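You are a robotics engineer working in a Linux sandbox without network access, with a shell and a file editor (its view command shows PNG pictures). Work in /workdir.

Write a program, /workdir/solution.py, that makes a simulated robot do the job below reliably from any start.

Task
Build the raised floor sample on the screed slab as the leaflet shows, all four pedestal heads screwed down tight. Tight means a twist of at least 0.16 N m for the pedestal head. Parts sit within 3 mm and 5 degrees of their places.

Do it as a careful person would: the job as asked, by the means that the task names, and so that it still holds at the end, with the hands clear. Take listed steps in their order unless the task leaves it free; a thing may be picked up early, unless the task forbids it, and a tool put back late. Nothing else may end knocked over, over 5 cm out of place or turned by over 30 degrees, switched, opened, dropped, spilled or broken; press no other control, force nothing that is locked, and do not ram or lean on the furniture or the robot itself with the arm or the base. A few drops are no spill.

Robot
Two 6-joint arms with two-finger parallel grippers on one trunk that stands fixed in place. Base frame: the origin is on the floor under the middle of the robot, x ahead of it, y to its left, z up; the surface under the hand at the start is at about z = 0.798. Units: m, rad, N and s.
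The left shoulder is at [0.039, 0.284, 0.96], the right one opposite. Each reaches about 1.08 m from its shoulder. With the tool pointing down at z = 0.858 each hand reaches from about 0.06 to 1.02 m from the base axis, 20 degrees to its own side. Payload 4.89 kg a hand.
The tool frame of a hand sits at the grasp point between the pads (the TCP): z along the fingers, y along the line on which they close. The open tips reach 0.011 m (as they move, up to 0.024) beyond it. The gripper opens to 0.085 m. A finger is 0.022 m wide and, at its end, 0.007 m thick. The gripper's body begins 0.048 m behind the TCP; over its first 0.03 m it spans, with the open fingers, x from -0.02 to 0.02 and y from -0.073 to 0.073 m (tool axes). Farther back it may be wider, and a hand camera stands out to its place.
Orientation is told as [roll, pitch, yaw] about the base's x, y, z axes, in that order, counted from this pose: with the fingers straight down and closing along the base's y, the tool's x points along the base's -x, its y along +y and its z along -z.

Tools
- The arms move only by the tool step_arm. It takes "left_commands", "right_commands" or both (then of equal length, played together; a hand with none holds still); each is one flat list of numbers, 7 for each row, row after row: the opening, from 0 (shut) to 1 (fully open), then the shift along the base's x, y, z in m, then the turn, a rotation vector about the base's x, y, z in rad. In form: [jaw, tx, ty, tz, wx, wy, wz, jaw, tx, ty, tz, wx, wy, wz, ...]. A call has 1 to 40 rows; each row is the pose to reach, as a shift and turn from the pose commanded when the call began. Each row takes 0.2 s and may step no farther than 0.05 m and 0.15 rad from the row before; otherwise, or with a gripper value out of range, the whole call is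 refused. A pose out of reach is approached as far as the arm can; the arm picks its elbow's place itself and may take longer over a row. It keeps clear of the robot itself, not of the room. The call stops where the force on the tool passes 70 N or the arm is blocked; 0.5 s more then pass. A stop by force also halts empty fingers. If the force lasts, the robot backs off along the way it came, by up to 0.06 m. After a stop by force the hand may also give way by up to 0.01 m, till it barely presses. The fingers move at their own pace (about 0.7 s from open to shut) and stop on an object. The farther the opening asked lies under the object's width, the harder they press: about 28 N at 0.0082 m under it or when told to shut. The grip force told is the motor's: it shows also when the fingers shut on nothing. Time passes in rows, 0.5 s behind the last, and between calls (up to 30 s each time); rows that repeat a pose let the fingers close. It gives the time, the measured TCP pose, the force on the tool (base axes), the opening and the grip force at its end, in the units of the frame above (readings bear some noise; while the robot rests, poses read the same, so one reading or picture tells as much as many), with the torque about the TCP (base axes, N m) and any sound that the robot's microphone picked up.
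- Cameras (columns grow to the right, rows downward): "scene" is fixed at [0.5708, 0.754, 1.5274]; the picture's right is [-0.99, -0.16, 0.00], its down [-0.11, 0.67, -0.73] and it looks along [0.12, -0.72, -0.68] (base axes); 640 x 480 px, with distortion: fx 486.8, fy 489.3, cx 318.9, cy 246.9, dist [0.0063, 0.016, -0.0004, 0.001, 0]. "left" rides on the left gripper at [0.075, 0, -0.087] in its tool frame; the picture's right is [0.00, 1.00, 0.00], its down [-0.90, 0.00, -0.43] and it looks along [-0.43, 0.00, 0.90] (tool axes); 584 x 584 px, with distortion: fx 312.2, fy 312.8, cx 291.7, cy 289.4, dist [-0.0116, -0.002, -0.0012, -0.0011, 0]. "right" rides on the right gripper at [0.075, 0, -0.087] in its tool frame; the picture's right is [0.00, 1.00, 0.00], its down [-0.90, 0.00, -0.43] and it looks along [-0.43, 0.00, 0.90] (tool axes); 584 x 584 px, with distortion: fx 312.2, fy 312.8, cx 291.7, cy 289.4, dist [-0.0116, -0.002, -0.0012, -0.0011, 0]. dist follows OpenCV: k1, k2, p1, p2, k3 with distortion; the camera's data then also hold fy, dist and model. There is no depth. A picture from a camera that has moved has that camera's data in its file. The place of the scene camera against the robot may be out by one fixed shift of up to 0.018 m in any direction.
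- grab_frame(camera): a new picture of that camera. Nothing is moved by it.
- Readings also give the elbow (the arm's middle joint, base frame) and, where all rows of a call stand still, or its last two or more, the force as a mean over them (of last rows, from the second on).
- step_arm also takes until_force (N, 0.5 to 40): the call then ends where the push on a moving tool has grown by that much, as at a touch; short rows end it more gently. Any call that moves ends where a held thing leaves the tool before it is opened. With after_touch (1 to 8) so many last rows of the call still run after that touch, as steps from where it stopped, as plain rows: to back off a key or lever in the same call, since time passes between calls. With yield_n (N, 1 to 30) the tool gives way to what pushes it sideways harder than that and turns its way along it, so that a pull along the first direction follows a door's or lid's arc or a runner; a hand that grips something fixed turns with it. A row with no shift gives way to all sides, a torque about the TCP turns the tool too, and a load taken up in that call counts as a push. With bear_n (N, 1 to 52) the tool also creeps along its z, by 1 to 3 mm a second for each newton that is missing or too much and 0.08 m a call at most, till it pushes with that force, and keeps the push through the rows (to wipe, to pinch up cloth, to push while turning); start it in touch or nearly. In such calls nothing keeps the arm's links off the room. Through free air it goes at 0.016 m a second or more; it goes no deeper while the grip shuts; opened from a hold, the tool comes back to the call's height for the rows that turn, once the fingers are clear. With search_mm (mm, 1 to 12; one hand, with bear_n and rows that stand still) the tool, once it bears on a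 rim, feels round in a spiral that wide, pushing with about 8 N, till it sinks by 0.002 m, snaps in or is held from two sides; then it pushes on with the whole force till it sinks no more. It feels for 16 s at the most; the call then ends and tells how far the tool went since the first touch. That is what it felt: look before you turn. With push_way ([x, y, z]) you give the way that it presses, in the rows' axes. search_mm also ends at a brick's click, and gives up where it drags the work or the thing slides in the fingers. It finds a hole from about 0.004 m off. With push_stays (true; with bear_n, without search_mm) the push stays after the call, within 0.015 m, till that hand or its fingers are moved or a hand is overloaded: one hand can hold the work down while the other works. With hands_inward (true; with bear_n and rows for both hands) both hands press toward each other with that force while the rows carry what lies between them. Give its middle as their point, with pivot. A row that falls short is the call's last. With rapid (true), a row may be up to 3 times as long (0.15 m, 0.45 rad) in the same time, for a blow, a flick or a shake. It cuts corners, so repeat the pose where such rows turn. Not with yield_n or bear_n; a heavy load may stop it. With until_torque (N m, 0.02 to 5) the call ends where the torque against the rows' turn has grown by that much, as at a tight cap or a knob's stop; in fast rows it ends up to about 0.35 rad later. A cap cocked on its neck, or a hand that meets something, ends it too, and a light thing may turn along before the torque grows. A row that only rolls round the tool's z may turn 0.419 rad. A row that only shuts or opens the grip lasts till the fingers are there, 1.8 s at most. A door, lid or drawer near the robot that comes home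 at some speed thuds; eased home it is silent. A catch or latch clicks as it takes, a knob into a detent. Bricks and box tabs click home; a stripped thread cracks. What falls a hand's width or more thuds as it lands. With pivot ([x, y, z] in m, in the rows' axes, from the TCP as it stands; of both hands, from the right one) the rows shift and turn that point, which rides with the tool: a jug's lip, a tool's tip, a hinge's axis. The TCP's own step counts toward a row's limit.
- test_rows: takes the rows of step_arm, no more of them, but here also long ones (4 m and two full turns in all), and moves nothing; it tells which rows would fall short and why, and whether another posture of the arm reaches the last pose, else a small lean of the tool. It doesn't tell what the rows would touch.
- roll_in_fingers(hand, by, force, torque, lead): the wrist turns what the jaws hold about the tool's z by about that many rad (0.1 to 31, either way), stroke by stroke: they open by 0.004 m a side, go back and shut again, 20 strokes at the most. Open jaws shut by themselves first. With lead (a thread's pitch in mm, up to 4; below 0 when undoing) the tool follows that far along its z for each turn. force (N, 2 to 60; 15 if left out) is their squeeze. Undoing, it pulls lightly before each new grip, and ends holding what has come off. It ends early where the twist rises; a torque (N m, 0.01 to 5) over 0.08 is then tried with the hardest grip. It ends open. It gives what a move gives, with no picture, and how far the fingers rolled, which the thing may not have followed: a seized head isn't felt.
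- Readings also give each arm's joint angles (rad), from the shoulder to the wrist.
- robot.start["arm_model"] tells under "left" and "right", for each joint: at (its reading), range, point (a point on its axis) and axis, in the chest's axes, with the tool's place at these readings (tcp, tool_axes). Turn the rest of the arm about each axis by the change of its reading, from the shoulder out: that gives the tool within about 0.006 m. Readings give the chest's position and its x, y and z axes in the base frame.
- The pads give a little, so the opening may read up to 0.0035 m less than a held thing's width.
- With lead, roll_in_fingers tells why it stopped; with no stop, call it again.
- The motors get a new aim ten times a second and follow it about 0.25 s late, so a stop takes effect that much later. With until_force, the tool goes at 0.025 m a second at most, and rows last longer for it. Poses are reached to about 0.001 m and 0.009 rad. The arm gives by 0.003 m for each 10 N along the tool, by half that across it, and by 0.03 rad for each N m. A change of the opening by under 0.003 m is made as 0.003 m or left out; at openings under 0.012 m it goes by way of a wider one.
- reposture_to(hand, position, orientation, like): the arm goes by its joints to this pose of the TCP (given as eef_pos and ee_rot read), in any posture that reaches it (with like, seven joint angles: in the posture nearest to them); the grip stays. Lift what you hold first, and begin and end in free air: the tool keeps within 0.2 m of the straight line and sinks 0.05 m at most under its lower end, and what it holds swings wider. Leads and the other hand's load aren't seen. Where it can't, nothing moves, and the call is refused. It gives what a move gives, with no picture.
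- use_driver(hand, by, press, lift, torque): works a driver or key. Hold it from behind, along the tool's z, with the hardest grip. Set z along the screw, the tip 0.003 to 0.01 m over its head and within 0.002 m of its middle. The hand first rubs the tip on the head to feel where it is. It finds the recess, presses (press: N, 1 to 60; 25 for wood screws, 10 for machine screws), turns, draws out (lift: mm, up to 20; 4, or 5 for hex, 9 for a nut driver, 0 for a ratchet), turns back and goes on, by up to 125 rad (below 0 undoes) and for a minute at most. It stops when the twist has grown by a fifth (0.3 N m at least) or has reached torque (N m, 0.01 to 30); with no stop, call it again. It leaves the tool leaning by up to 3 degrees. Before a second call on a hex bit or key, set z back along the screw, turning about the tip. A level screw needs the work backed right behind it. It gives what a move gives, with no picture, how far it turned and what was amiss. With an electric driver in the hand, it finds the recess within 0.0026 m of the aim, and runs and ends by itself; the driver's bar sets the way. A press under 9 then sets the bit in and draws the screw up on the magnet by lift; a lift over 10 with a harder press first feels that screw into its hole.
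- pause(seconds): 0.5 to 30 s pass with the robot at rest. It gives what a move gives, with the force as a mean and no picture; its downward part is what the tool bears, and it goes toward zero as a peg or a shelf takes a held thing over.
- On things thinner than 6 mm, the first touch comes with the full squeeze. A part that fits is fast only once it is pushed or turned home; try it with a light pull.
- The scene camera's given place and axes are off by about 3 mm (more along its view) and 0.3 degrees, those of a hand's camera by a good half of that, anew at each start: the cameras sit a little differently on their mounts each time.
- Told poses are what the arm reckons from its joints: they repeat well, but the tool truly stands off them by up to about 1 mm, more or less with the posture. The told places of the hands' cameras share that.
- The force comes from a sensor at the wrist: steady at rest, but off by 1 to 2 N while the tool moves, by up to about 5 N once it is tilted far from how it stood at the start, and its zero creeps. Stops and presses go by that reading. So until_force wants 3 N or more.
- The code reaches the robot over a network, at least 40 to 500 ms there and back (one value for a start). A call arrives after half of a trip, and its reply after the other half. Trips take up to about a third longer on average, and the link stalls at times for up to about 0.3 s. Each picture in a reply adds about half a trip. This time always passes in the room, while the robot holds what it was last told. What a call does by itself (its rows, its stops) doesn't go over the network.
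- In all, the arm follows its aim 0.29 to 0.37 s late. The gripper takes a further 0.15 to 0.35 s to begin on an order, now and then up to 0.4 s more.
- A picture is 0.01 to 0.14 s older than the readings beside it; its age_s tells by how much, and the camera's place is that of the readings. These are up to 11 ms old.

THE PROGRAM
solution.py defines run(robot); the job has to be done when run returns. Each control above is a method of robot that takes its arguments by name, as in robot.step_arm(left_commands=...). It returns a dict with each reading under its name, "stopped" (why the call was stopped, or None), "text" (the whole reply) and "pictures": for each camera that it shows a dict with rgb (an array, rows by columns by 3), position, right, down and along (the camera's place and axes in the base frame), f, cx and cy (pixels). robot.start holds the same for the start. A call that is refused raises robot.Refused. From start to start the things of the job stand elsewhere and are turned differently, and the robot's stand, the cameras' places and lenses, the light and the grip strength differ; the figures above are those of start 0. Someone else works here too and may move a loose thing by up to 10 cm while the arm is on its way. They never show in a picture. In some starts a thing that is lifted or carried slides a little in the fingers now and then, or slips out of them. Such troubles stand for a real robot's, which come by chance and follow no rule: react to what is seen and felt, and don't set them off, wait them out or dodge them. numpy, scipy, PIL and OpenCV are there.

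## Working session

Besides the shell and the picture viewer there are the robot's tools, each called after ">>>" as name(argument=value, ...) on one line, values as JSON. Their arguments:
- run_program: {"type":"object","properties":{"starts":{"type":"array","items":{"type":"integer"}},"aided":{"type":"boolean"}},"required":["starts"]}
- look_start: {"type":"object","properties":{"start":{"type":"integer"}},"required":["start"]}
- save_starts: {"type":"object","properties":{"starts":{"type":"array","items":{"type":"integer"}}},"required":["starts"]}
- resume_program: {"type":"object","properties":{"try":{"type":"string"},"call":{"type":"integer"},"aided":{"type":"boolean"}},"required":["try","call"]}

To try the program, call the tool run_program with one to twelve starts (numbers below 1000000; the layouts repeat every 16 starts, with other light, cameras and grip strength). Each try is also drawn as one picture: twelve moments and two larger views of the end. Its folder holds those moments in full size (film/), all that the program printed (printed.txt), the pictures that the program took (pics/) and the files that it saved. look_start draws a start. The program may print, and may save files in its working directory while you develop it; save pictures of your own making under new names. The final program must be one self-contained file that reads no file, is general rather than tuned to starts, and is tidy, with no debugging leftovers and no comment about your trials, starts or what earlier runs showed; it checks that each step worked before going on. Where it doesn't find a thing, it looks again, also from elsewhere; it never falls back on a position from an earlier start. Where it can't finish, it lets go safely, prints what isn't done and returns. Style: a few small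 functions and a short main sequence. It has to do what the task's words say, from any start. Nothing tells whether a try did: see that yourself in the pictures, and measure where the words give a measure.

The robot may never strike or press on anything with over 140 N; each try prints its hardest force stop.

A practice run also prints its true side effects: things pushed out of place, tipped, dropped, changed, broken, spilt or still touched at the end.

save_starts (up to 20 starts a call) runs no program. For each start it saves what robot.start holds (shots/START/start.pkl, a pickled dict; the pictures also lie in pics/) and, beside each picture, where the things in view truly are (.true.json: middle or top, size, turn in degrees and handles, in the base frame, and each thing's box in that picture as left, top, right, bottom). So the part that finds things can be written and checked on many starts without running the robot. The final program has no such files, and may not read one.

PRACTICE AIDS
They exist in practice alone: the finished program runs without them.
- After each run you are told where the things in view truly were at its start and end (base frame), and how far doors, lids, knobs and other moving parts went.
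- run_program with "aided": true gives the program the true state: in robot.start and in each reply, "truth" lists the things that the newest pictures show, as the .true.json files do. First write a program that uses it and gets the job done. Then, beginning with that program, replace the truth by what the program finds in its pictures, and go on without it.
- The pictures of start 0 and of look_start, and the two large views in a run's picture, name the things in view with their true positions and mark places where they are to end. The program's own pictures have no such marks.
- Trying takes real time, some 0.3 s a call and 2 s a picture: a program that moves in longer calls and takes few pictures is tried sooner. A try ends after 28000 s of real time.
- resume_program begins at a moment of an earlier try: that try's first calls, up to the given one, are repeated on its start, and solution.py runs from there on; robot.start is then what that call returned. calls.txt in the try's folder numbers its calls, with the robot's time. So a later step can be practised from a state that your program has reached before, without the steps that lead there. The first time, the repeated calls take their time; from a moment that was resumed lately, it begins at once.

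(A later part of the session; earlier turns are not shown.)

```bash
cd /workdir && cat src/35_plan.py src/40_site.py
```

```text
# ---------------------------------------------------------------- choosing grips

class Relief:
    """How high things stand on the table, as maps on which they are widened more and more."""

    CORNER, SIZE = np.array([0.0, -0.9]), np.array([1400, 1800])      # a cell is 1 mm
    CRAMP = (np.inf, 2.5, 1.0, 0.3, 0.0)

    def __init__(self, things):
        heights = np.full(self.SIZE, TABLE_Z, np.float32)
        patches = [(place(t.pose, p), 0.002 * (t.kind != "mat")) for t in things if t.kind != "ground"
                   for p in t.shape.patches]
        for top, points in sorted(((p[:, 2].max() + extra, p) for p, extra in patches), key=lambda e: e[0]):
            cv2.fillConvexPoly(heights, cv2.convexHull(np.ascontiguousarray(self.cells(points)[:, ::-1])), top)
        self.maps = []
        for widen in (2, 2, 3, 4):
            heights = cv2.dilate(heights, cv2.getStructuringElement(cv2.MORPH_ELLIPSE, (2 * widen + 1,) * 2))
            self.maps.append(heights)

    def cells(self, points):
        return np.clip(np.rint((points[:, :2] - self.CORNER) * 1000), 0, self.SIZE - 1).astype(np.int32)

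    def height(self, points, level=0):
        return self.maps[level][tuple(self.cells(points).T)]

    def cramp(self, points):
        """The cost of how closely these points pass things; infinite where they meet one."""
        cells = tuple(self.cells(points).T)
        return self.CRAMP[sum((points[:, 2] > heights[cells]).all() for heights in self.maps)]

    def rests(self, kind, count=2):
        """Poses in which a part can be put down on free, level ground within reach of both arms."""
        half = np.abs(SHAPES[kind].points[:, :2]).max(0) + 0.05
        area = np.array(list(product(*(np.linspace(-h, h, int(h / 0.004)) for h in half), [0])))
        spots = sorted(product(np.arange(0.36, 0.8, 0.02), np.arange(-0.4, 0.4, 0.02)),
                       key=lambda s: np.hypot(s[0] - 0.54, s[1] / 2))
        poses = []
        for spot, yaw in product(spots, (0,) if kind in ROUND else (np.pi / 2, 0)):
            T = shift(*spot, 0) @ turn(yaw * Z)
            if len(poses) < count and all(apart(T, P @ shift(-P[2, 3] * Z)) > 0.08 for P in poses):
                heights = self.height(place(T, area))
                if np.ptp(heights) < 0.001 and heights[0] < TABLE_Z + MAT_THICKNESS + 0.002:
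                    poses.append(shift(heights[0] * Z) @ T)
        return np.array([P @ spin for P in poses for spin in spins(kind)]).reshape(-1, 4, 4)


@lru_cache(None)
def spins(kind):
    """The turns about its axis that leave a part looking the same."""
    count = 24 if kind in ROUND else 2
    return np.array([turn(2 * np.pi * k / count * Z) for k in range(count)])


# the turns by which parts that can't be stood up at once are put down: on their side, or so that they fall flat
TIPPED = {"head": np.pi / 2 * Y, "pad": np.pi * X, "batten": np.pi / 2 * X, "board": 0.9 * X}

Hold = namedtuple("Hold", "cost pose width")        # pose: the tool's, in the part's frame


def make_hold(cost, spec, lean, skew=0.0, along=0.0, floor=-1.0, frame=np.eye(4)):
    """A way to hold a part that keeps the finger tips at least floor over the part's underside."""
    tip = tip_reach(spec.width)
    corners = np.array(list(product(both(0.011), both(spec.width / 2 + 0.012), [tip])))
    T = shift(along, 0, spec.hub) @ turn(lean * Y) @ turn(skew * X) @ DOWN @ shift((spec.bite - tip) * Z)
    return Hold(cost, frame @ shift(max(floor - place(T, corners)[:, 2].min(), 0) * Z) @ T, spec.width)


def head_holds(spec):
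    return ([make_hold(0, spec, lean) for lean in np.radians(np.arange(-150, 151, 7.5))]
            + [make_hold(2, HEAD_PIN, lean) for lean in np.radians(both(*range(30, 91, 10)))])


def pad_holds(spec):
    return [make_hold(min(6 * lean ** 2, 3) + 250 * (floor - 0.0015), spec, lean, floor=floor)
            for lean in both(0, 0.13, 0.26, 0.4, 0.55, 1.0, 1.4) for floor in (0.0015, 0.003, 0.0045)]


def bar_holds(spec, half):
    """A board or batten is held across its width; one that lies on its side, across its thickness."""
    upright = [make_hold(10 * lean ** 2 + 600 * along ** 2 + 100 * skew ** 2 + 60 * high,
                         spec, lean, skew, along, spec.hub - spec.bite + high)
               for lean in both(0, 0.1, 0.2, 0.35) for along in both(0, 0.02, 0.04)
               for skew, high in [(0, 0.006)] + [(skew, 0) for skew in both(0, 0.08, 0.15)]]
    edge = spec._replace(width=2 * half[2], hub=half[1], bite=0.011)
    return upright + [make_hold(4 + 10 * lean ** 2 + 600 * along ** 2, edge, lean, along=along,
                                frame=shift(half[2] * Z) @ turn(roll * X))
                      for lean in both(0, 0.2, 0.35) for along in both(0.021, 0.063) for roll in both(np.pi / 2)]


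def peg_holds():
    return [make_hold(3, BATTEN_PEG, lean, floor=0.0255, frame=turn(np.pi / 2 * Z))
            for lean in np.radians(both(50, 60, 70))]


@lru_cache(None)
def holds(kind):
    """The ways to hold a part, the best first."""
    spec = PARTS[kind]
    ways = (head_holds(spec) if kind == "head" else
            pad_holds(spec) if kind == "pad" else
            bar_holds(spec, SHAPES[kind].halves[0]) + (peg_holds() if kind == "batten" else []))
    return sorted(ways, key=lambda hold: hold.cost)


Choice = namedtuple("Choice", "cost arm tool opening width part hold slide", defaults=(np.inf,) + (None,) * 7)


def cheapest(*choices):
    return min(choices, key=lambda choice: choice.cost)


def best_pose(arm, tools, relief, width, rise, plays=(0.008,), slack=0.0, most_roll=2.9):
    """Of these tool poses, the one that the arm takes most easily and with most room.

    It has to come straight down from rise over the pose, with the fingers open by one of the plays."""
    lean, slant = np.arccos(np.clip(-tools[:, 2, 2], -1, 1)), np.abs(tools[:, 2, 1])
    turned = np.arccos(np.clip(((tools[:, :3, :3] * arm.pose[:3, :3]).sum((1, 2)) - 1) / 2, -1, 1))
    costs = 0.5 * lean ** 2 + 5 * slant ** 2 + 0.1 * turned + 0.15 * (turned > 0.1)
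    costs[(lean > 1.4) | (slant > 0.72)] = np.inf
    best = Choice()
    for k in np.argsort(costs):
        if costs[k] >= best.cost:
            break
        T = tools[k]
        spare, roll = min(arm.spare(T), arm.spare(above(T, rise))), abs(arm.posture(T)[5])
        if spare < 0 or roll > most_roll or arm.has_missed(T):
            continue
        cost = costs[k] + 0.04 * roll + 40 * max(0.015 - spare, 0)
        for narrow, play in enumerate(plays):
            path = [above(T, slack + h) for h in ((0, 0.012, 0.025, 0.04) if slant[k] > 0.03 else (0,))]
            if cost + narrow < best.cost:
                cramp = max(relief.cramp(arm.body(P, width + play)) for P in path)
                best = cheapest(best, Choice(cost + narrow + cramp, arm, T, width + play, width))
    return best


def squared(part):
    """A round part's pose, spun so that its y axis is level."""
    up = part.pose[2, :3]
    return part.pose @ turn(heading(up) * Z) if part.kind in ROUND else part.pose


def seat_pose(arm, kind, hold, seat, relief):
    """A part goes on only when held from above: otherwise the camera can't tell how it sits in the fingers."""
    spec = PARTS[kind]
    if angle(hold[:3, 2], -Z) > 0.45:
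        return Choice()
    return best_pose(arm, seat @ spins(kind) @ hold, relief, spec.width, spec.pin + 0.008, slack=spec.slack)


def rest_pose(arm, kind, hold, rests, relief):
    """How to put a part down: upright, or else tipped with its top not turned away, or else just as it hangs."""
    def lowered(T, points=SHAPES[kind].skin):
        return rests @ shift(-place(T, points)[:, 2].min() * Z) @ T

    tipped = np.vstack([lowered(turn(sign * TIPPED[kind])) for sign in (-1, 1)])
    hanging = lowered(swing(hold[:3, 2], -Z), np.vstack([SHAPES[kind].skin, place(hold, tip_reach(0) * Z)]))
    for rank, poses in enumerate((rests, tipped[tipped[:, 0, 2] < 0.5], hanging)):
        choice = best_pose(arm, poses @ hold, relief, PARTS[kind].width, 0.015, slack=0.003)
        if choice.arm:
            return choice._replace(cost=choice.cost + DETOUR * rank ** 2)
    return Choice()


def best_grip(arms, parts, things, seat=None):
    """The best way to pick up one of these parts, so that it can go on to the seat, or else to a rest."""
    best = Choice()
    for part in parts:
        kind, relief = part.kind, Relief([t for t in things if t is not part])
        rests = relief.rests(kind)
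        for arm, hold in product(arms, holds(kind)):
            if hold.cost >= best.cost:
                continue
            width = hold.width + 0.03 * abs(hold.pose[2, 1])
            grip = best_pose(arm, squared(part) @ spins(kind) @ hold.pose, relief, width, 0.015, (0.016, 0.009))
            cost = hold.cost + grip.cost + 0.3 * (apart(arm.pose, arm.home) < 0.02) + 0.6 * (part.sharp is not arm)
            if cost < best.cost:
                onward = np.inf if seat is None else seat_pose(arm, kind, hold.pose, seat, relief).cost
                if onward > DETOUR and cost + DETOUR < best.cost:
                    onward = DETOUR + rest_pose(arm, kind, hold.pose, rests, relief).cost
                best = cheapest(best, grip._replace(cost=cost + onward, width=hold.width, part=part, hold=hold.pose))
    return best


def best_drag(arms, parts, things):
    """The best way to slide one of these parts, with the finger tips on its top, so that one can be picked up."""
    best, relief = Choice(), Relief(things)
    touches = np.vstack([spins("pad") @ make_hold(0, TOUCH, lean, floor=0.002).pose for lean in both(0, 0.25, 0.5)])
    for length, part in product((0.015, 0.03, 0.05), parts):
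        if best.cost < 2 * DETOUR:
            break
        others = [t for t in things if t is not part]
        spot = part.middle + 0.021 * (part.kind == "batten") * part.pose[:3, 0]         # between two pegs
        tools = shift(*spot[:2], relief.height(spot[None])[0]) @ touches
        touch = cheapest(*(best_pose(arm, tools, relief, 0, 0.015, (0,)) for arm in arms))
        for way in bearings(part, 8) if touch.arm else ():
            path = (part.skin + step * way + 0.006 * Z for step in np.arange(0.003, length + 0.004, 0.003))
            if all(gap(points, others) > -0.001 for points in path):
                moved = [p.moved(shift(length * way)) if p is part else p for p in parts]
                grip = best_grip(arms, moved, [t for t in others if t not in parts] + moved)
                best = cheapest(best, touch._replace(cost=touch.cost + grip.cost, part=part, slide=length * way))
    return best


# ---------------------------------------------------------------- the job

class Site:
    """The robot, and what it knows of the things on the table."""

    def __init__(self, robot):
        self.arms = [Arm(robot, side) for side in ("left", "right")]
        self.robot, self.arm = robot, self.arms[0]
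        self.work, self.fixed = None, []    # the slab with all that is built on it; the mat and the surrounds
        self.loose, self.held = [], None
        self.hold = np.eye(4)               # the tool's pose in the frame of the held part
        self.lost = []                      # where parts were that are no longer there
        self.surveys, self.work_seen = 0, False
        self.left_over = Counter(kind for kind, _ in STEPS)

    @property
    def things(self):
        return [self.work] * bool(self.work) + self.fixed + self.loose

    @property
    def missing(self):
        return self.left_over.total() - len(self.loose)

    # moving

    def go(self, arm, goal):
        """Takes an arm to a pose, over everything on the table; the other arm gets out of the way first."""
        for other in self.arms:
            if other is not arm and goal is not arm.home and apart(other.pose, other.home) > 0.02:
                self.go(other, other.home)
        self.arm, relief = arm, Relief(self.things)
        floor = TABLE_Z + (0.055 if self.work else 0.16)
        load = place(inv(self.hold), self.held.shape.skin) if self.held else np.zeros((0, 3))

        def clear(T):
            points = np.vstack([arm.body(T, max(arm.width, arm.jaw)), place(T, load)])
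            return (points[:, 2] > np.maximum(relief.height(points, -1), floor) + 0.008).all()

        arm.travel(goal, clear, 0.6 if self.held else 1.0)
        self.check_grip()
        if apart(arm.pose, goal) > 0.01:
            arm.misses.append(goal)
            raise Snag(f"the {arm.side} arm didn't get there")

    def rise(self):
        self.arm.play(self.arm.arc(self.arm.pose, self.arm.hover(self.arm.pose), 0.5))

    def check_grip(self):
        part = self.held
        if part and self.arm.width < EMPTY:
            self.held = None
            self.lost.append(np.r_[self.arm.pose[:2, 3], TABLE_Z])
            self.rise()
            raise Snag(f"the {part.kind} has slipped out")

    def let_go(self):
        arm, kind = self.arm, self.held.kind
        self.loose.append(Thing(kind, arm.pose @ inv(self.hold)))
        self.held = None
        arm.grip(min(max(arm.width, PARTS[kind].width) + 0.008, OPEN))
        self.rise()

    # looking

    def survey(self):
        """Looks over the whole table with both hands, from other places each time, and lists what lies there."""
        views, near, aside = [], self.surveys % 3, self.surveys % 2
        self.surveys += 1
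        for arm in self.arms:
            arm.jaw = OPEN
            for x, y in ((0.48, 0.14), (0.48, 0.42), (0.68, 0.42), (0.88, 0.42), (0.88, 0.14), (0.68, 0.14)):
                target = np.array([x - 0.05 * near, (y - 0.09 * aside) * np.sign(arm.base[1]), TABLE_Z])
                self.go(arm, arm.viewpoint(target, 0.35, 0.7 * near - heading(target - arm.base)))
                views.append(arm.snap())
        if not self.work or fit(self.work, views, trust=LEVEL) < 0.3:
            self.find_slab(views)
        self.loose, self.lost, self.work_seen = [], [], True
        for kind, count in sorted((+self.left_over).items(), key=lambda item: list(PARTS).index(item[0])):
            self.loose += find(kind, views, self.things, wanted=count)[:count]

    def get_bearings(self):
        for _ in range(4):
            with tolerating_snags():
                return self.survey()
        raise Stuck("the table can't be surveyed")

    def find_slab(self, views):
        slab, close = locate_slab(views), []
        if not slab:
            raise Snag("the slab isn't to be seen")
        slab.pose = shift(*slab.pose[:2, 3], TABLE_Z + MAT_THICKNESS) @ turn(heading(slab.pose[:3, 0]) * Z)
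        if self.work:
            self.work.pose = slab.pose
            return
        for arm in self.arms[::-1]:
            for yaw, lean in ((0, 0.6), (0, 0), (1.6, 0), (2.7, 0), (-1.6, 0.1)):
                self.go(arm, arm.viewpoint(slab.middle, CLOSE, yaw, lean))
                close.append(arm.snap())
        calibrate(slab, views + close, self.arms)
        mat = Thing("mat", slab.pose @ shift(0.04, 0, 0))
< truncated lines 305-315 >
...f.loose if p.kind == kind and view.shows(p, self.things)]
            self.loose = [p for p in self.loose if p not in old]
            unseen = [p for p in self.loose if p.kind == kind]
            new = find(kind, [view], self.things, old, self.left_over[kind] - len(unseen))
            for part in new:
                part.sharp = arm if norm(part.middle - view.eye) < CLOSE and view.shows(part, self.things) else None
            self.lost += [p.middle for p in old if not any(map(p.overlaps, new))]
            unseen.sort(key=lambda p: -gap(p.middle, new))
            known = sorted(new + unseen, key=lambda p: -(p.merit if p in new else PARTS[kind].least + 0.15))
            self.loose = [p for p in self.loose if p.kind != kind] + known[:self.left_over[kind]]

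    def look_down(self, spot, distance, yaw=0.0):
        arm = min(self.arms, key=lambda a: norm(a.base - spot) - 0.15 * (a is self.arm))
        arm.jaw = OPEN
        self.look(arm, arm.viewpoint(spot, distance, yaw))

    def look_for_lost(self):
        """Looks from higher up, and then all over the table, for parts that have gone missing."""
        spots, self.lost = self.lost[-2:], []
        for (distance, yaw), spot in product(((0.3, 0), (0.3, 1.6), (0.38, -1.2)), spots):
            if self.missing:
                self.look_down(spot, distance, yaw)
        if spots and self.missing or not self.work_seen:
            self.survey()
        self.lost = []

    def measure_work(self, views, others):
        work = self.work.moved(np.eye(4))
        self.work_seen = fit(work, views, self.loose + others, trust=LEVEL) > 0.2
        if self.work_seen:
            self.work = work

    def measure_held(self):
        """Makes sure that the part is still in the fingers, and sees how it sits there."""
        self.check_grip()
        arm, part = self.arm, self.held
        view = arm.snap()
        part.pose = arm.pose @ inv(self.hold)
        find_held(part, view, [self.work])
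        self.hold = inv(part.pose) @ arm.pose
        return view

    def misfit(self, part, seat):
        """How far the part's holes are beside, and over, where they belong."""
        holes = np.outer(PARTS[part.kind].holes, X)
        found = place(inv(self.work.pose @ seat) @ part.pose, holes)
        beside = min(norm((found - h)[:, :2], axis=1).max() for h in (holes, -holes))
        return beside if angle(part.axis, Z) < 0.15 else np.inf, found[:, 2].max()

    def inspect(self, kind, seat, enough):
        """How high over its seat a part stands on the pins there; None if the pictures show none.

        Unless that is low enough at first sight, it is looked at from other sides as well."""
        views, height = [], None
        for yaw, lean in ((None, 0), (0, 0.5), (1.6, 0.1)):
            pose = self.work.pose @ seat
            if yaw is not None:
                self.go(self.arm, self.arm.viewpoint(pose[:3, 3], 0.22, yaw, lean))
            views.append(self.arm.snap())
            self.measure_work(views, [Thing(kind, pose)])
            part = find_seated(kind, self.work.pose @ seat, views, [self.work])
            height = self.misfit(part, seat)[1] if part and self.misfit(part, seat)[0] < 0.0025 else None
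            if height is not None and height < enough:
                break
        if height is not None:
            self.loose = [p for p in self.loose if p.kind != kind or self.misfit(p, seat)[0] > 0.01]
        return height

    # handling

    def brink(self, part):
        """How far a part would have to roll to drop off the mat, from where it would run on a long way."""
        if abs(part.axis[2]) > 0.2 or part.skin[:, 2].min() < TABLE_Z + MAT_THICKNESS / 2:
            return np.inf
        mat, steps = self.fixed[0], np.linspace(-0.07, 0.07, 71)
        line = place(inv(mat.pose), part.middle + np.outer(steps, np.cross(part.axis, Z)))
        return min(abs(steps[(abs(line) > mat.shape.halves)[:, :2].any(1)]), default=np.inf)

    def candidates(self, kind):
        """Groups of parts to pick up: what lies on things, what may roll away, the rest, what is in their way."""
        mine = [p for p in self.loose if p.kind == kind]
        perched = [p for p in self.loose if any(map(p.lies_on, [self.work] + self.loose))]
        yield from ([p] for p in sorted(perched, key=lambda p: -p.middle[2]))
        yield from ([p] for p in sorted(mine, key=self.brink) if self.brink(p) < np.inf)
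        yield mine
        for part in mine:
            gaps = {p: p.distance(part.skin).min() for p in self.loose if p.kind != kind}
            near = sorted((p for p in gaps if gaps[p] < 0.045), key=gaps.get)
            if near and best_grip(self.arms, [part], [t for t in self.things if t not in near]).part:
                yield from ([p] for p in near)

    def choose(self, kind, seat):
        """The grip to take next or, failing that, the drag that makes room for one."""
        for parts in filter(None, self.candidates(kind)):
            goal = self.work.pose @ seat if parts[0].kind == kind else None
            choice = best_grip(self.arms, parts, self.things, goal)
            if choice.part:
                return choice
        return best_drag(self.arms, [p for p in self.loose if p.kind == kind], self.things)

    def fetch(self, kind, seat):
        """Finds the next part, looks at it from close by and picks it up, or drags it free."""
        last_survey = self.surveys + 3
        for round_ in range(1, 10):
            self.look_for_lost()
            choice = self.choose(kind, seat)
            if not choice.part and self.surveys >= last_survey:
                raise Stuck(f"no {kind} can be found that the fingers can get at")
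            if not choice.part:
                self.survey()
                continue
            arm, part, hover = choice.arm, choice.part, choice.arm.hover(choice.tool)
            sure = part.sharp is arm and (part.merit > PARTS[part.kind].fair or round_ > 6)
            if sure and (1 < round_ and apart(arm.pose, hover) < 0.03 or 3 < round_):
                return self.pick_up(choice) if choice.slide is None else self.drag(choice)
            arm.jaw = choice.opening
            self.look(arm, hover if round_ < 4 or round_ % 2 else arm.viewpoint(part.middle, 0.2, 0.8 * round_ - 4))
        raise Snag(f"no {kind} can be seen well enough to grip it")

    def leave(self, part):
        """Draws back from a part, which has to be looked for anew."""
        self.loose = [p for p in self.loose if p is not part]
        self.lost.append(part.middle)
        self.rise()

    def drag(self, choice):
        arm, tool = choice.arm, choice.tool
        arm.jaw = choice.opening
        self.go(arm, arm.hover(tool))
        arm.feel(shift(0.008 * Z) @ tool, shift(-0.012 * Z) @ tool)
        if abs((arm.pose - tool)[2, 3] + 0.004) < 0.005:
            rows = [arm.pose] * 4 + arm.line(arm.pose, shift(choice.slide) @ arm.pose, 0.003)
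            arm.play(rows, bear_n=8, push_way=[0, 0, -1])
        arm.misses.append(tool)
        self.leave(choice.part)

    def grasp(self, choice):
        arm, tool, part = choice.arm, choice.tool, choice.part
        arm.jaw = choice.opening
        self.go(arm, arm.hover(tool))
        arm.feel(above(tool, 0.015), tool)
        if norm((arm.pose - tool)[:3, 3]) > 0.004:
            arm.misses.append(tool)
            self.leave(part)
            raise Snag(f"the fingers met something over the {part.kind}")
        arm.grip(0)
        if not max(choice.width - 0.007, EMPTY) < arm.width < choice.width + 0.004:
            arm.grip(choice.opening)
            self.leave(part)
            raise Snag(f"the fingers missed the {part.kind}")

    def pick_up(self, choice):
        choice.part.sharp = None
        self.grasp(choice)
        self.loose.remove(choice.part)
        self.held, self.hold = choice.part, choice.hold
        self.draw_out()
        self.rise()
        self.measure_held()

    def draw_out(self):
        """Slides a held part that lies under the work out from there, by the shortest way that is free."""
        arm, part = self.arm, self.held
        points, ways = part.skin + 0.005 * Z, bearings(part, 12)
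        for length in np.arange(0, 0.2, 0.005):
            for way in ways:
                if not self.work.hides(points + length * way, part.middle + 10 * Z).any():
                    if length:
                        arm.play(arm.line(arm.pose, shift(length * way) @ arm.pose, 0.005), until_force=10)
                    return
            ways = [way for way in ways if gap(points + (length + 0.005) * way, [self.work]) > -0.001]

    def set_aside(self):
        """Puts the held part down on free table."""
        arm, kind, relief = self.arm, self.held.kind, Relief(self.things)
        for _ in range(3):
            rest, hold = rest_pose(arm, kind, self.hold, relief.rests(kind, 4), relief), self.hold
            if not rest.arm:
                raise Snag(f"there is no room to put the {kind} down")
            self.go(arm, arm.hover(rest.tool))
            self.measure_held()
            if apart(hold, self.hold) < 0.008:
                break
        tool = rest.tool @ inv(hold) @ self.hold
        arm.feel(shift(0.012 * Z) @ tool, shift(-0.008 * Z) @ tool)
        self.check_grip()
        self.let_go()

    def set_on(self, seat):
        """Sets the held part on its pins and lets it go; tells whether it could go on as it is held."""
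        arm, part, spec = self.arm, self.held, PARTS[self.held.kind]
        for _ in range(7):
            choice = seat_pose(arm, part.kind, self.hold, self.work.pose @ seat, Relief(self.things))
            if choice.cost > DETOUR:
                return False
            over = shift((spec.pin + 0.008) * Z) @ choice.tool
            if apart(arm.pose, over) > 0.012:
                self.go(arm, over)
                self.measure_work([self.measure_held()], [part])
                if not self.work_seen:
                    return False
                continue
            arm.feel(over, shift(-0.001 * Z) @ choice.tool)
            for least, search in ((0.002, {}), (max(spec.slack - 0.001, 0.004), {"search_mm": 4})):
                if (arm.pose - choice.tool)[2, 3] > least:
                    arm.press(6, **search)
            self.measure_work([self.measure_held()], [part])
            beside, height = self.misfit(part, seat)
            if beside < 0.0025 and height < max(spec.slack, 0.003):
                self.let_go()
                return True
            self.rise()
        return False

    def bring(self, kind, seat):
        """Brings a part to a seat, putting it or what is in its way aside first where that is needed."""
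        for _ in range(16):
            if not self.held:
                self.fetch(kind, seat)
            elif self.held.kind == kind and self.set_on(seat):
                return
            else:
                self.set_aside()
        raise Snag(f"no {kind} can be brought to its seat")

    def approach(self, kind, seat, poses, width, **limits):
        """Takes the better placed hand over a part on the work; gives the grip as seen from there."""
        tools, relief = self.work.pose @ seat @ poses, Relief(self.things)
        grips = [best_pose(arm, tools, relief, width, 0.015, (0.016,), **limits) for arm in self.arms]
        grip = min(grips, key=lambda g: g.cost + 0.4 * (g.arm is not self.arm))
        if not grip.arm:
            raise Snag(f"no arm reaches the {kind}")
        grip.arm.jaw, tool = grip.opening, inv(self.work.pose) @ grip.tool
        self.go(grip.arm, grip.arm.hover(grip.tool))
        part = Thing(kind, self.work.pose @ seat)
        self.measure_work([grip.arm.snap()], [part])
        return grip._replace(tool=self.work.pose @ tool, part=part)

    def tighten(self, seat):
        """Grips the head that stands there from above, and screws it down."""
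        upright = make_hold(0, PARTS["head"], 0).pose
        self.grasp(self.approach("head", seat, spins("head") @ upright, PARTS["head"].width, most_roll=1.2))
        arm = self.arm
        arm.press(6)
        for _ in range(4):
            end = arm.call(self.robot.roll_in_fingers, hand=arm.side, by=31, torque=TIGHT, lead=THREAD_PITCH)["stopped"]
            if end:
                break
        arm.jaw = arm.width
        self.rise()
        if "torque" not in str(end):
            raise Snag("the head doesn't come tight")

    def push_home(self, kind, seat, height):
        """Presses a part that hangs on its pins down, with a finger tip on each side of each pin."""
        top = SHAPES[kind].halves[0, 2] * 2 + height + tip_reach(0.014)
        for x in PARTS[kind].holes:
            leans = [spin @ turn(lean * Y) @ DOWN for spin in spins(kind) for lean in (0, -0.25, 0.25)]
            grip = self.approach(kind, seat, shift(x, 0, top) @ np.array(leans), -0.002)
            self.arm.feel(shift(0.008 * Z) @ grip.tool, shift(-height * Z) @ grip.tool)
            self.arm.press(15)
            self.rise()

    def install(self, kind, seat):
        """Does one step of the leaflet; after a snag it goes on from how things then stand."""
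        thread, driven = THREAD_LENGTH * (kind == "head"), False
        for attempt in range(10):
            with tolerating_snags():
                enough = 0.004 if driven else 0.0025 + thread
                height = self.inspect(kind, seat, enough) if attempt and not self.held else None
                if height is None:
                    if attempt and not self.lost and not self.held:
                        self.lost.append(place(self.work.pose, seat[:3, 3]))
                    driven = False
                    self.bring(kind, shift(thread * Z) @ seat)
                elif height < enough and (driven or not thread):
                    self.work.shape = self.work.shape.joined(SHAPES[kind], seat)
                    self.left_over[kind] -= 1
                    return
                elif thread:
                    self.tighten(shift(np.clip(height, 0, thread) * Z) @ seat)
                    driven = True
                else:
                    self.push_home(kind, seat, height)
                    driven = True
        raise Stuck(f"the {kind} won't go on")

    def stand_back(self):
        """Puts down what is still held, and takes the hands clear."""
        with tolerating_snags():
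            if self.held:
                self.set_aside()
        for arm in sorted(self.arms, key=lambda arm: arm is not self.arm):
            arm.home = arm.start
            with tolerating_snags():
                self.go(arm, arm.home)


def run(robot):
    site = Site(robot)
    try:
        site.get_bearings()
        for kind, seat in STEPS:
            site.install(kind, seat)
        print("The floor sample is built.")
    except Exception as reason:
        print(f"Stopped: {reason}. Not fitted: {dict(+site.left_over)}")
    site.stand_back()
```

```bash
cd /workdir && cat src/00_head.py src/10_geometry.py src/30_arm.py; sed -n 95,118p src/40_site.py
```

```text
"""Builds the raised floor sample: heads, pads, battens, then floorboards.

Every part is known by its shape. The hand cameras find the parts and measure them by fitting
those shapes to the edges in their pictures, also while a part is held. A part that can't go
to its place as it lies is first put down again on free table, in a better pose.
"""
from collections import Counter, namedtuple
from contextlib import contextmanager
from functools import cached_property, lru_cache
from itertools import combinations, product

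import cv2
import numpy as np
from scipy.spatial.transform import Rotation

TABLE_Z = 0.798
MAT_THICKNESS = 0.009
SLAB_THICKNESS = 0.0205
OPEN, EMPTY = 0.085, 0.003                  # the widest opening; under the other, nothing is held
CAMERA = np.array([0.075, 0.0, -0.087])     # in the tool frame
CLOSE = 0.25                                # how near the camera must be to measure a part well
TIGHT = 0.25                                # N m, with a margin over the 0.16 asked for
THREAD_PITCH = 3.0                          # mm
THREAD_LENGTH = 0.009
DETOUR = 4.0                                # the cost of putting a part down on the way


class Snag(Exception):
    """A step didn't go as planned."""


class Stuck(Exception):
    """The job can't be finished."""


@contextmanager
def tolerating_snags():
    try:
        yield
    except Snag as snag:
        print("Snag:", snag)


# ---------------------------------------------------------------- geometry

X, Y, Z = np.eye(3)
DOWN = np.diag([-1.0, 1.0, -1.0, 1.0])      # the tool with its fingers straight down
inv, norm = np.linalg.inv, np.linalg.norm


def both(*values):
    return sorted({sign * v for v in values for sign in (1, -1)})


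def shift(*v):
    T = np.eye(4)
    T[:3, 3] = np.ravel(v)
    return T


def turn(vector):
    T = np.eye(4)
    T[:3, :3] = cv2.Rodrigues(np.asarray(vector, float))[0]
    return T


def place(T, points):
    return np.asarray(points) @ T[:3, :3].T + T[:3, 3]


def rotvec(T):
    return Rotation.from_matrix(T[:3, :3]).as_rotvec()


def swing(a, b):
    """The least turn that takes the unit vector a to b."""
    axis = np.cross(a, b)
    return turn(axis / max(norm(axis), 1e-12) * np.arctan2(norm(axis), a @ b))


def heading(v):
    return np.arctan2(v[1], v[0])


def angle(a, b):
    return np.arccos(np.clip(a @ b, -1, 1))


def apart(A, B):
    """How far two poses differ; a turn counts as the way of a point 0.1 m off its axis."""
    return norm(A[:3, 3] - B[:3, 3]) + 0.1 * norm(rotvec(A @ inv(B)))


# ---------------------------------------------------------------- the arms

BALL = np.array([0.06 * np.array([np.sin(b) * np.cos(a), np.sin(b) * np.sin(a), -np.cos(b)])
                 for b in (0, 0.4, 0.8, 1.2, 1.6) for a in np.linspace(0, 2 * np.pi, 1 + int(12 * b), endpoint=False)])


def above(T, height):
    """A tool pose drawn back as nearly upward as the pads can slide."""
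    way = Z - T[2, 1] * T[:3, 1]
    return shift(height * way / way[2]) @ T


class Arm:
    """One arm: its readings, its reach and its moves."""

    def __init__(self, robot, side):
        self.robot, self.side = robot, side
        model = robot.start["arm_model"][side]
        point, axis = np.array(model["point"]), np.array(model["axis"])
        self.base = point[0] + robot.start["chest position"]
        self.offset = (point[6] - point[0]) @ axis[1]
        self.span = sum(norm(np.cross(point[b] - point[a], axis[1])) for a, b in ((1, 3), (3, 4)))
        self.link = abs((point[6] - point[5]) @ axis[5])
        self.hand = abs((model["tcp"] - point[5]) @ axis[6])
        self.read(robot.start)
        self.jaw = self.width
        self.lens = inv(self.pose) @ camera_pose(robot.start["pictures"][side])
        self.mount = np.eye(4)              # the camera's true pose in its told one
        self.start = self.pose
        self.home = shift(0.42, 0.52 * np.sign(self.base[1]), 1.1) @ DOWN       # where it waits for the other
        self.misses = []                    # tool poses that didn't work

    def read(self, reply):
        get = lambda name: reply[f"{self.side}_{name}"]
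        R = np.eye(4)
        R[:3, :3] = Rotation.from_euler("xyz", get("ee_rot")).as_matrix()
        self.pose = shift(get("eef_pos")) @ R @ DOWN
        self.width = get("gripper_width")
        return reply

    def call(self, control, **arguments):
        try:
            return self.read(control(**arguments))
        except self.robot.Refused as refusal:
            raise Snag(f"the robot refused a move ({refusal})")

    def snap(self):
        view = View(self.robot.grab_frame(camera=self.side)["pictures"][self.side], self)
        self.pose = view.hand.pose
        return view

    def posture(self, T):
        """A tool pose as shoulder pan, wrist reach and height, and wrist pitch, tilt and roll."""
        w = T[:3, 3] - self.hand * T[:3, 2] - self.base
        pan = heading(w) - np.arcsin(np.clip(self.offset / norm(w[:2]), -1, 1))
        R = (turn(-pan * Z) @ T @ DOWN)[:3, :3]
        pitch, tilt, roll = np.arctan2(R[0, 2], R[2, 2]), -np.arcsin(R[1, 2]), np.arctan2(R[1, 0], R[1, 1])
        out = w[0] * np.cos(pan) + w[1] * np.sin(pan) - self.link * np.cos(pitch)
        return np.array([pan, out, w[2] + self.link * np.sin(pitch), pitch, tilt, roll])

    def wrist(self, posture):
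        pan, out, up, pitch = posture[:4]
        return shift(self.base) @ turn(pan * Z) @ shift(out, self.offset, up) @ turn(pitch * Y)

    def tool(self, posture):
        tilt, roll = posture[4:]
        return (self.wrist(posture) @ shift(self.link * X) @ turn(tilt * X) @ turn(roll * Z)
                @ shift(-self.hand * Z) @ DOWN)

    def spare(self, T):
        """How much reach is left at this pose; below zero it can't be taken."""
        _, out, up, pitch, tilt, roll = self.posture(T)
        if abs(roll) > 2.9 or abs(tilt) > 1.25 or not -1.2 < pitch < 0.9 or out < 0.2:
            return -1.0
        return self.span - 0.003 - np.hypot(out, up)

    def body(self, T, opening):
        """Points all over the hand, the wrist and the forearm at this pose."""
        wrist = self.wrist(self.posture(T))
        joints = np.array([place(T, -0.19 * Z), place(T, -self.hand * Z), wrist[:3, 3], place(wrist, -self.offset * Y)])
        joints = np.vstack([joints, 0.6 * joints[-1] + 0.4 * self.base])
        balls = np.vstack([np.linspace(a, b, 4) for a, b in zip(joints, joints[1:])])
        return np.vstack([place(T, gripper(round(1000 * opening)).skin), place(T, FITTINGS.skin),
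                          (balls[:, None] + BALL).reshape(-1, 3)])

    def line(self, start, goal, step):
        """The rows of a straight move."""
        d, w = goal[:3, 3] - start[:3, 3], rotvec(goal @ inv(start))
        n = int(max(norm(d) / step, norm(w) / 0.12)) + 1
        return [shift(start[:3, 3] + d * k) @ turn(w * k) @ shift(-start[:3, 3]) @ start
                for k in np.arange(1, n + 1) / n]

    def arc(self, start, goal, step=1.0):
        """The rows of a move that stays within the arm's reach and the wrist's range."""
        a, b = self.posture(start), self.posture(goal)
        n = 1
        while True:
            rows = [start] + [self.tool(a + (b - a) * k) for k in np.arange(1, n + 1) / n]
            if all(norm(q[:3, 3] - p[:3, 3]) < 0.046 * step and norm(rotvec(q @ inv(p))) < 0.14 * step
                   for p, q in zip(rows, rows[1:])):
                return rows[1:]
            n += 1 + n // 8

    def play(self, rows, **options):
        """Goes through these tool poses, unless the move is stopped."""
        origin = self.pose
        while rows:
            turns = [rotvec(T @ inv(origin)) for T in rows[:40]]
            n = next((k for k, w in enumerate(turns) if norm(w) > 2.9), len(turns))
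            flat = [float(v) for T, w in zip(rows[:n], turns)
                    for v in (np.clip(self.jaw / OPEN, 0, 1), *(T[:3, 3] - origin[:3, 3]), *w)]
            stop = self.call(self.robot.step_arm, **{f"{self.side}_commands": flat}, **options)["stopped"]
            if stop:
                if "left the tool" in stop:
                    self.call(self.robot.pause, seconds=1)      # till the fingers have shut
                return
            origin, rows = rows[n - 1], rows[n:]

    def feel(self, near, goal):
        """Goes to a pose by way of one near it, slowly at the end, and stops at a touch."""
        self.play(self.arc(self.pose, near, 0.4) + [near] + self.line(near, goal, 0.003) + [goal], until_force=5)

    def press(self, force, **options):
        self.play([self.pose] * 6, bear_n=force, push_way=[0, 0, -1], **options)

    def grip(self, opening):
        self.jaw = opening
        self.play([self.pose] * 2)

    def raised(self, T, height):
        """This pose lifted to a height, and drawn in as far as the reach demands."""
        posture = self.posture(shift(max(height - T[2, 3], 0) * Z) @ T)
        posture[1] = min(posture[1], np.sqrt((self.span - 0.01) ** 2 - posture[2] ** 2))
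        return self.tool(posture)

    def hover(self, T):
        """Where the hand waits over a grip."""
        return self.raised(above(T, 0.06), 0)

    def has_missed(self, T):
        return any(apart(P, miss) < 0.02 for miss in self.misses for P in (T, self.hover(T)))

    def travel(self, goal, clear, pace):
        """Goes up till the way is clear, across, and down to a pose."""
        for height in np.arange(min(self.pose[2, 3], goal[2, 3]), 1.2, 0.02):
            up, over = self.raised(self.pose, height), self.raised(goal, height)
            if all(map(clear, [up] + self.arc(up, over, 0.4))):
                break
        stops = [self.pose, up, over, goal]
        self.play([T for a, b in zip(stops, stops[1:]) if apart(a, b) > 0.0005 for T in self.arc(a, b, pace) + [b]])

    def viewpoint(self, target, distance, yaw=0.0, lean=0.0):
        """A pose from which the camera looks down on a point, leaning and turning as the reach demands."""
        away = heading(target - self.base)
        for spin, pitch in product((yaw, 0), sorted(np.arange(-0.7, 1.0, 0.05), key=lambda p: abs(p - lean))):
            T = (shift(target) @ turn(away * Z) @ turn(-pitch * Y) @ turn(spin * Z) @ DOWN
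                 @ shift(0.14 * distance, 0, -distance) @ shift(-CAMERA))
            if self.spare(T) > 0.01:
                return T
        return self.raised(self.pose, 1.05)


        for arm in self.arms[::-1]:
            for yaw, lean in ((0, 0.6), (0, 0), (1.6, 0), (2.7, 0), (-1.6, 0.1)):
                self.go(arm, arm.viewpoint(slab.middle, CLOSE, yaw, lean))
                close.append(arm.snap())
        calibrate(slab, views + close, self.arms)
        mat = Thing("mat", slab.pose @ shift(0.04, 0, 0))
        fit(mat, views, [slab], (16, 10, 6, 4, 2), LEVEL)
        self.work, self.fixed = slab, [mat, Thing("ground", mat.pose), Thing("surrounds", mat.pose)]

    def look(self, arm, pose):
        """Takes a picture from a pose, and lets what it shows replace what was known of the parts in view."""
        self.go(arm, pose)
        view = arm.snap()
        for part in self.loose:
            part.sharp = None
        for kind in +self.left_over:
            old = [p for p in self.loose if p.kind == kind and view.shows(p, self.things)]
            self.loose = [p for p in self.loose if p not in old]
            unseen = [p for p in self.loose if p.kind == kind]
            new = find(kind, [view], self.things, old, self.left_over[kind] - len(unseen))
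            for part in new:
                part.sharp = arm if norm(part.middle - view.eye) < CLOSE and view.shows(part, self.things) else None
            self.lost += [p.middle for p in old if not any(map(p.overlaps, new))]
            unseen.sort(key=lambda p: -gap(p.middle, new))
```

```bash
cd /workdir && cat dev/t26.py dev/t27.py dev/build.sh dev/r5.sh
```

```text
exec(open('/workdir/dev/load.py').read())
cv2.setNumThreads(1)
from multiprocessing import Pool
LAY=pickle.load(open('/workdir/my/layouts.pkl','rb'))
class R: start=pickle.load(open('/workdir/shots/12/start.pkl','rb'))
def scene(seed):
    g=np.random.default_rng(seed); k=g.integers(16); s=g.integers(15); P,parts=LAY[k]
    site=Site(R); site.work=Thing('slab',P); mat=Thing('mat',P@shift(.04,0,0)); site.fixed=[mat,Thing('ground',mat.pose),Thing('surrounds',mat.pose)]
    site.loose=[Thing(*p) for p in parts]
    for kind,seat in STEPS[:s]:
        site.work.shape=site.work.shape.joined(SHAPES[kind],seat); c=[p for p in site.loose if p.kind==kind]; site.loose.remove(c[g.integers(len(c))])
    c=[p for p in site.loose if p.kind==STEPS[s][0]]; part=c[g.integers(len(c))]; site.loose.remove(part)
    for _ in range(200):
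        a=g.uniform(0,7); m=part.moved(shift(part.middle+g.uniform(.02,.1)*np.array([np.cos(a),np.sin(a),0]))@turn(g.normal(0,.15)*g.integers(2)*Z)@shift(-part.middle))
        if m.kind!='head': m.pose=shift(m.pose[:3,3])@turn(heading(m.pose[:3,0])*Z)
        on=(abs(place(inv(mat.pose),m.skin))<mat.shape.halves)[:,:2].all(1)
        if on.any() and on.mean()<.75: continue
        m=m.moved(shift((.798+.009*on.any()-m.skin[:,2].min())*Z))
        if gap(m.skin,site.loose+[site.work,site.fixed[2]])>.002: site.loose.append(m); return site,s,m,k
def job(seed):
    sc=scene(seed)
    if not sc: return None
    site,s,m,k=sc; kind=m.kind
    if best_grip(site.arms,[m],site.things).part: return seed,kind,'direct'
    log=[]
    for _ in range(12):
        if not any(p.kind==kind for p in site.loose): return seed,kind,'via drag' if 'drag' in log else 'via aside' if 'aside' in log else 'via order'
        c=site.choose(kind,STEPS[s][1])
        if not c.part: return seed,kind,'DEAD',int(k),np.round(m.middle,3).tolist(),np.round(m.middle-site.work.pose[:3,3],3).tolist(),round(gap(m.skin,[p for p in site.loose if p is not m]+[site.work]),3),round(gap(m.skin,site.fixed[2:]),3),log
        site.loose.remove(c.part)
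        if c.slide is not None: log.append('drag'); site.loose.append(c.part.moved(shift(c.slide)))
        elif c.part.kind!=kind: log.append('aside'); site.loose.append(Thing(c.part.kind,Relief(site.things).rests(c.part.kind)[0]))
        else: log.append('take')
    return seed,kind,'LOOP',log
if __name__=='__main__':
    with Pool(2) as p: O=[o for o in p.map(job,range(int(sys.argv[1]),int(sys.argv[2])),4) if o]
    print(sorted(Counter(o[1:3] for o in O).items()))
    for o in O:
        if o[2] in('DEAD','LOOP'): print(o)
exec(open('/workdir/dev/t26.py').read().split("if __name__")[0])
site,s,part,k=scene(int(sys.argv[1])); site.loose=[p for p in site.loose if p.kind!=part.kind or p is part]; things=site.things; arms=site.arms
relief=Relief(things); others=[t for t in things if t is not part]
touches = np.vstack([spins("pad") @ make_hold(0, TOUCH, lean, floor=0.002).pose for lean in both(0, 0.25, 0.5)])
for along in (0,-.03,.03,-.06,.06):
    spot=part.middle+along*part.pose[:3,0]; tools = shift(*spot[:2], relief.height(spot[None])[0]) @ touches
    print(along,spot.round(3),[round(best_pose(arm, tools, relief, 0, 0.015, (0,)).cost,2) for arm in arms],[round(max(a.spare(T) for T in tools),3) for a in arms])
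for length in (.03,.05,.08):
  for way in bearings(part,8):
    path = (part.skin + step * way + 0.006 * Z for step in np.arange(0.003, length + 0.004, 0.003))
    if all(gap(points, others) > -0.001 for points in path):
        m=part.moved(shift(length*way)); print(length,way.round(1),round(best_grip(arms,[m],others+[m]).cost,1),end=';')
cd /workdir; cat src/*.py > solution.py; if [ "$1" != final ]; then cat dev/trace.py >> solution.py; fi; python -m py_compile solution.py && wc -l solution.py; python -m pyflakes solution.py 2>/dev/null
true
export OMP_NUM_THREADS=1; (python dev/t5.py 0 1 2 3 4 5 6 7 > my/o1 2>&1 &  python dev/t5.py 8 9 10 11 12 13 14 15 > my/o2 2>&1; wait); cat my/o1 my/o2 > my/o
grep -E "MISS|Error|line" my/o
for k in batten board pad head; do echo "== $k"; grep -E "$k.*FALSE" my/o | sort -k3,3nr | head -6;  grep -E "$k.*ok" my/o | sort -k3,3n | head -8; echo worst; grep -E "$k.*ok" my/o | sort -k8,8nr | head -4;  grep -E "$k.*ok" my/o | grep -vE " -?[012]deg"; grep -E "$k [0-9]+s" my/o | awk '{printf "%s ",$3}'; echo; done
```

```bash
cd /workdir && bash dev/build.sh final && awk 'length>120' solution.py | wc -l && grep -n "trace\|print(" solution.py
```

```text
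1580 solution.py
0
41:        print("Snag:", snag)
399:    def trace(self, points, tangents):
428:        normals = self.trace(place(thing.pose, points), tangents @ thing.pose[:3, :3].T)[1]
456:        uv, normal = self.trace(points, outline[1] @ pose[:3, :3].T)
475:        uv, normal = self.trace(outline[0] @ R + poses[..., None, :3, 3], outline[1] @ R)
637:        uv, normal = view.trace(place(T, points[::2]), tangents[::2] @ T[:3, :3].T)
1577:        print("The floor sample is built.")
1579:        print(f"Stopped: {reason}. Not fitted: {dict(+site.left_over)}")
```

>>> run_program(starts=[140])

```text
start 140: the program ran to its end; ended at 1286 s after 394 calls; force stops 0; side effects: none; picture: runs/034_start140/film.png
truly, at the start (base frame, m): rubber pad middle [0.517, -0.243, 0.813], turned 0.0 degrees; rubber pad middle [0.835, -0.065, 0.813], turned 165.0 degrees; rubber pad middle [0.871, -0.289, 0.81], turned -114.0 degrees; rubber pad middle [0.774, -0.199, 0.813], turned 145.0 degrees; pegged batten middle [0.652, -0.056, 0.826], turned -90.0 degrees; pegged batten middle [0.652, -0.112, 0.826], turned -90.0 degrees; drilled floorboard middle [0.503, 0.396, 0.814], turned -112.0 degrees; drilled floorboard middle [0.606, 0.352, 0.814], turned -90.0 degrees; drilled floorboard middle [0.675, 0.352, 0.814], turned -90.0 degrees; drilled floorboard middle [0.744, 0.352, 0.814], turned -90.0 degrees; drilled floorboard middle [0.813, 0.352, 0.814], turned -91.0 degrees; pedestal head middle [0.515, -0.18, 0.829], turned 77.0 degrees; pedestal head middle [0.815, 0.064, 0.829], turned 96.0 degrees; pedestal head middle [0.702, -0.176, 0.834], turned -90.0 degrees; pedestal head middle [0.844, -0.141, 0.829], turned -70.0 degrees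; screed slab middle [0.652, 0.1, 0.832], turned -90.0 degrees
truly, at the end (base frame, m): rubber pad middle [0.59, 0.175, 0.877], turned 164.0 degrees; rubber pad middle [0.589, 0.026, 0.877], turned -123.0 degrees; rubber pad middle [0.714, 0.025, 0.877], turned 150.0 degrees; pegged batten middle [0.653, 0.175, 0.903], turned -90.0 degrees; pegged batten middle [0.652, 0.025, 0.903], turned -90.0 degrees; drilled floorboard middle [0.737, 0.1, 0.915], turned -90.0 degrees; drilled floorboard middle [0.695, 0.1, 0.915], turned -90.0 degrees; drilled floorboard middle [0.653, 0.1, 0.915], turned -90.0 degrees; drilled floorboard middle [0.568, 0.101, 0.915], turned -90.0 degrees; drilled floorboard middle [0.61, 0.101, 0.915], turned -90.0 degrees; pedestal head middle [0.715, 0.025, 0.872], turned 126.0 degrees; pedestal head middle [0.589, 0.025, 0.872], turned 126.0 degrees; pedestal head middle [0.589, 0.175, 0.872], turned -75.0 degrees; screed slab middle [0.652, 0.1, 0.832], turned -90.0 degrees; cream work board middle [0.692, 0.1, 0.802], turned -90.0 degrees
The floor sample is built.
```

View /workdir/runs/034_start140/film.png

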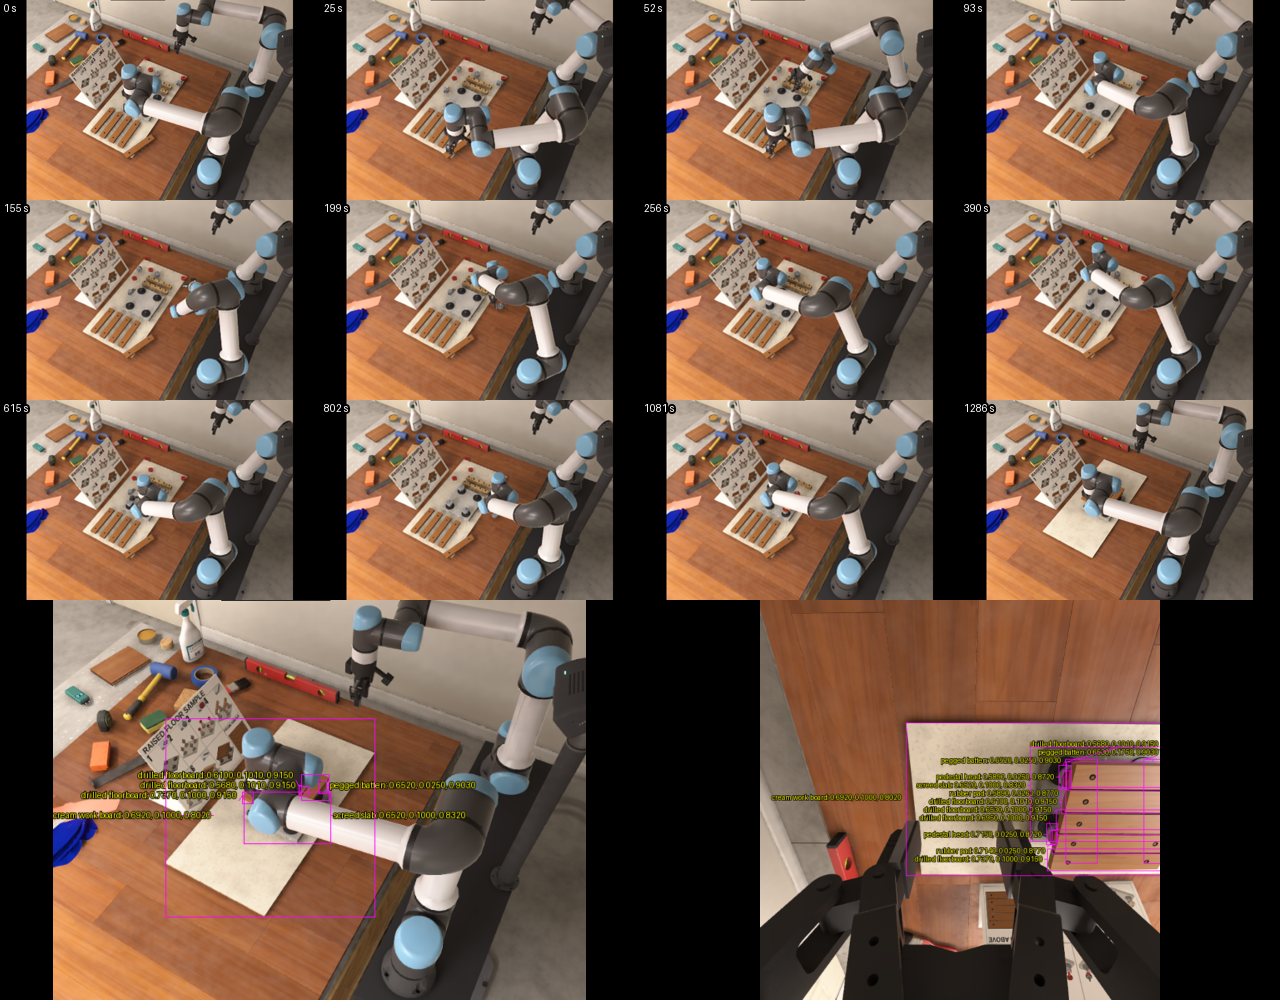

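```bash
cd /workdir && cat runs/034_start140/printed.txt; cat my/mc1.txt; ps aux | grep t26 | wc -l
```

```text
The floor sample is built.
4
```

```bash
cd /workdir && for i in $(seq 1 56); do if [ -s my/mc1.txt ]; then break; fi; sleep 10; done; cat my/mc1.txt; ps aux | grep t26 | head -4
```

```text
[(('batten', 'direct'), 308), (('board', 'direct'), 738), (('board', 'via drag'), 52), (('board', 'via order'), 1), (('head', 'direct'), 645), (('head', 'via aside'), 4), (('head', 'via drag'), 3), (('head', 'via order'), 2), (('pad', 'direct'), 647)]
agent    19655  0.0  0.0   4320  2668 ?        S    13:50   0:00 grep t26
```

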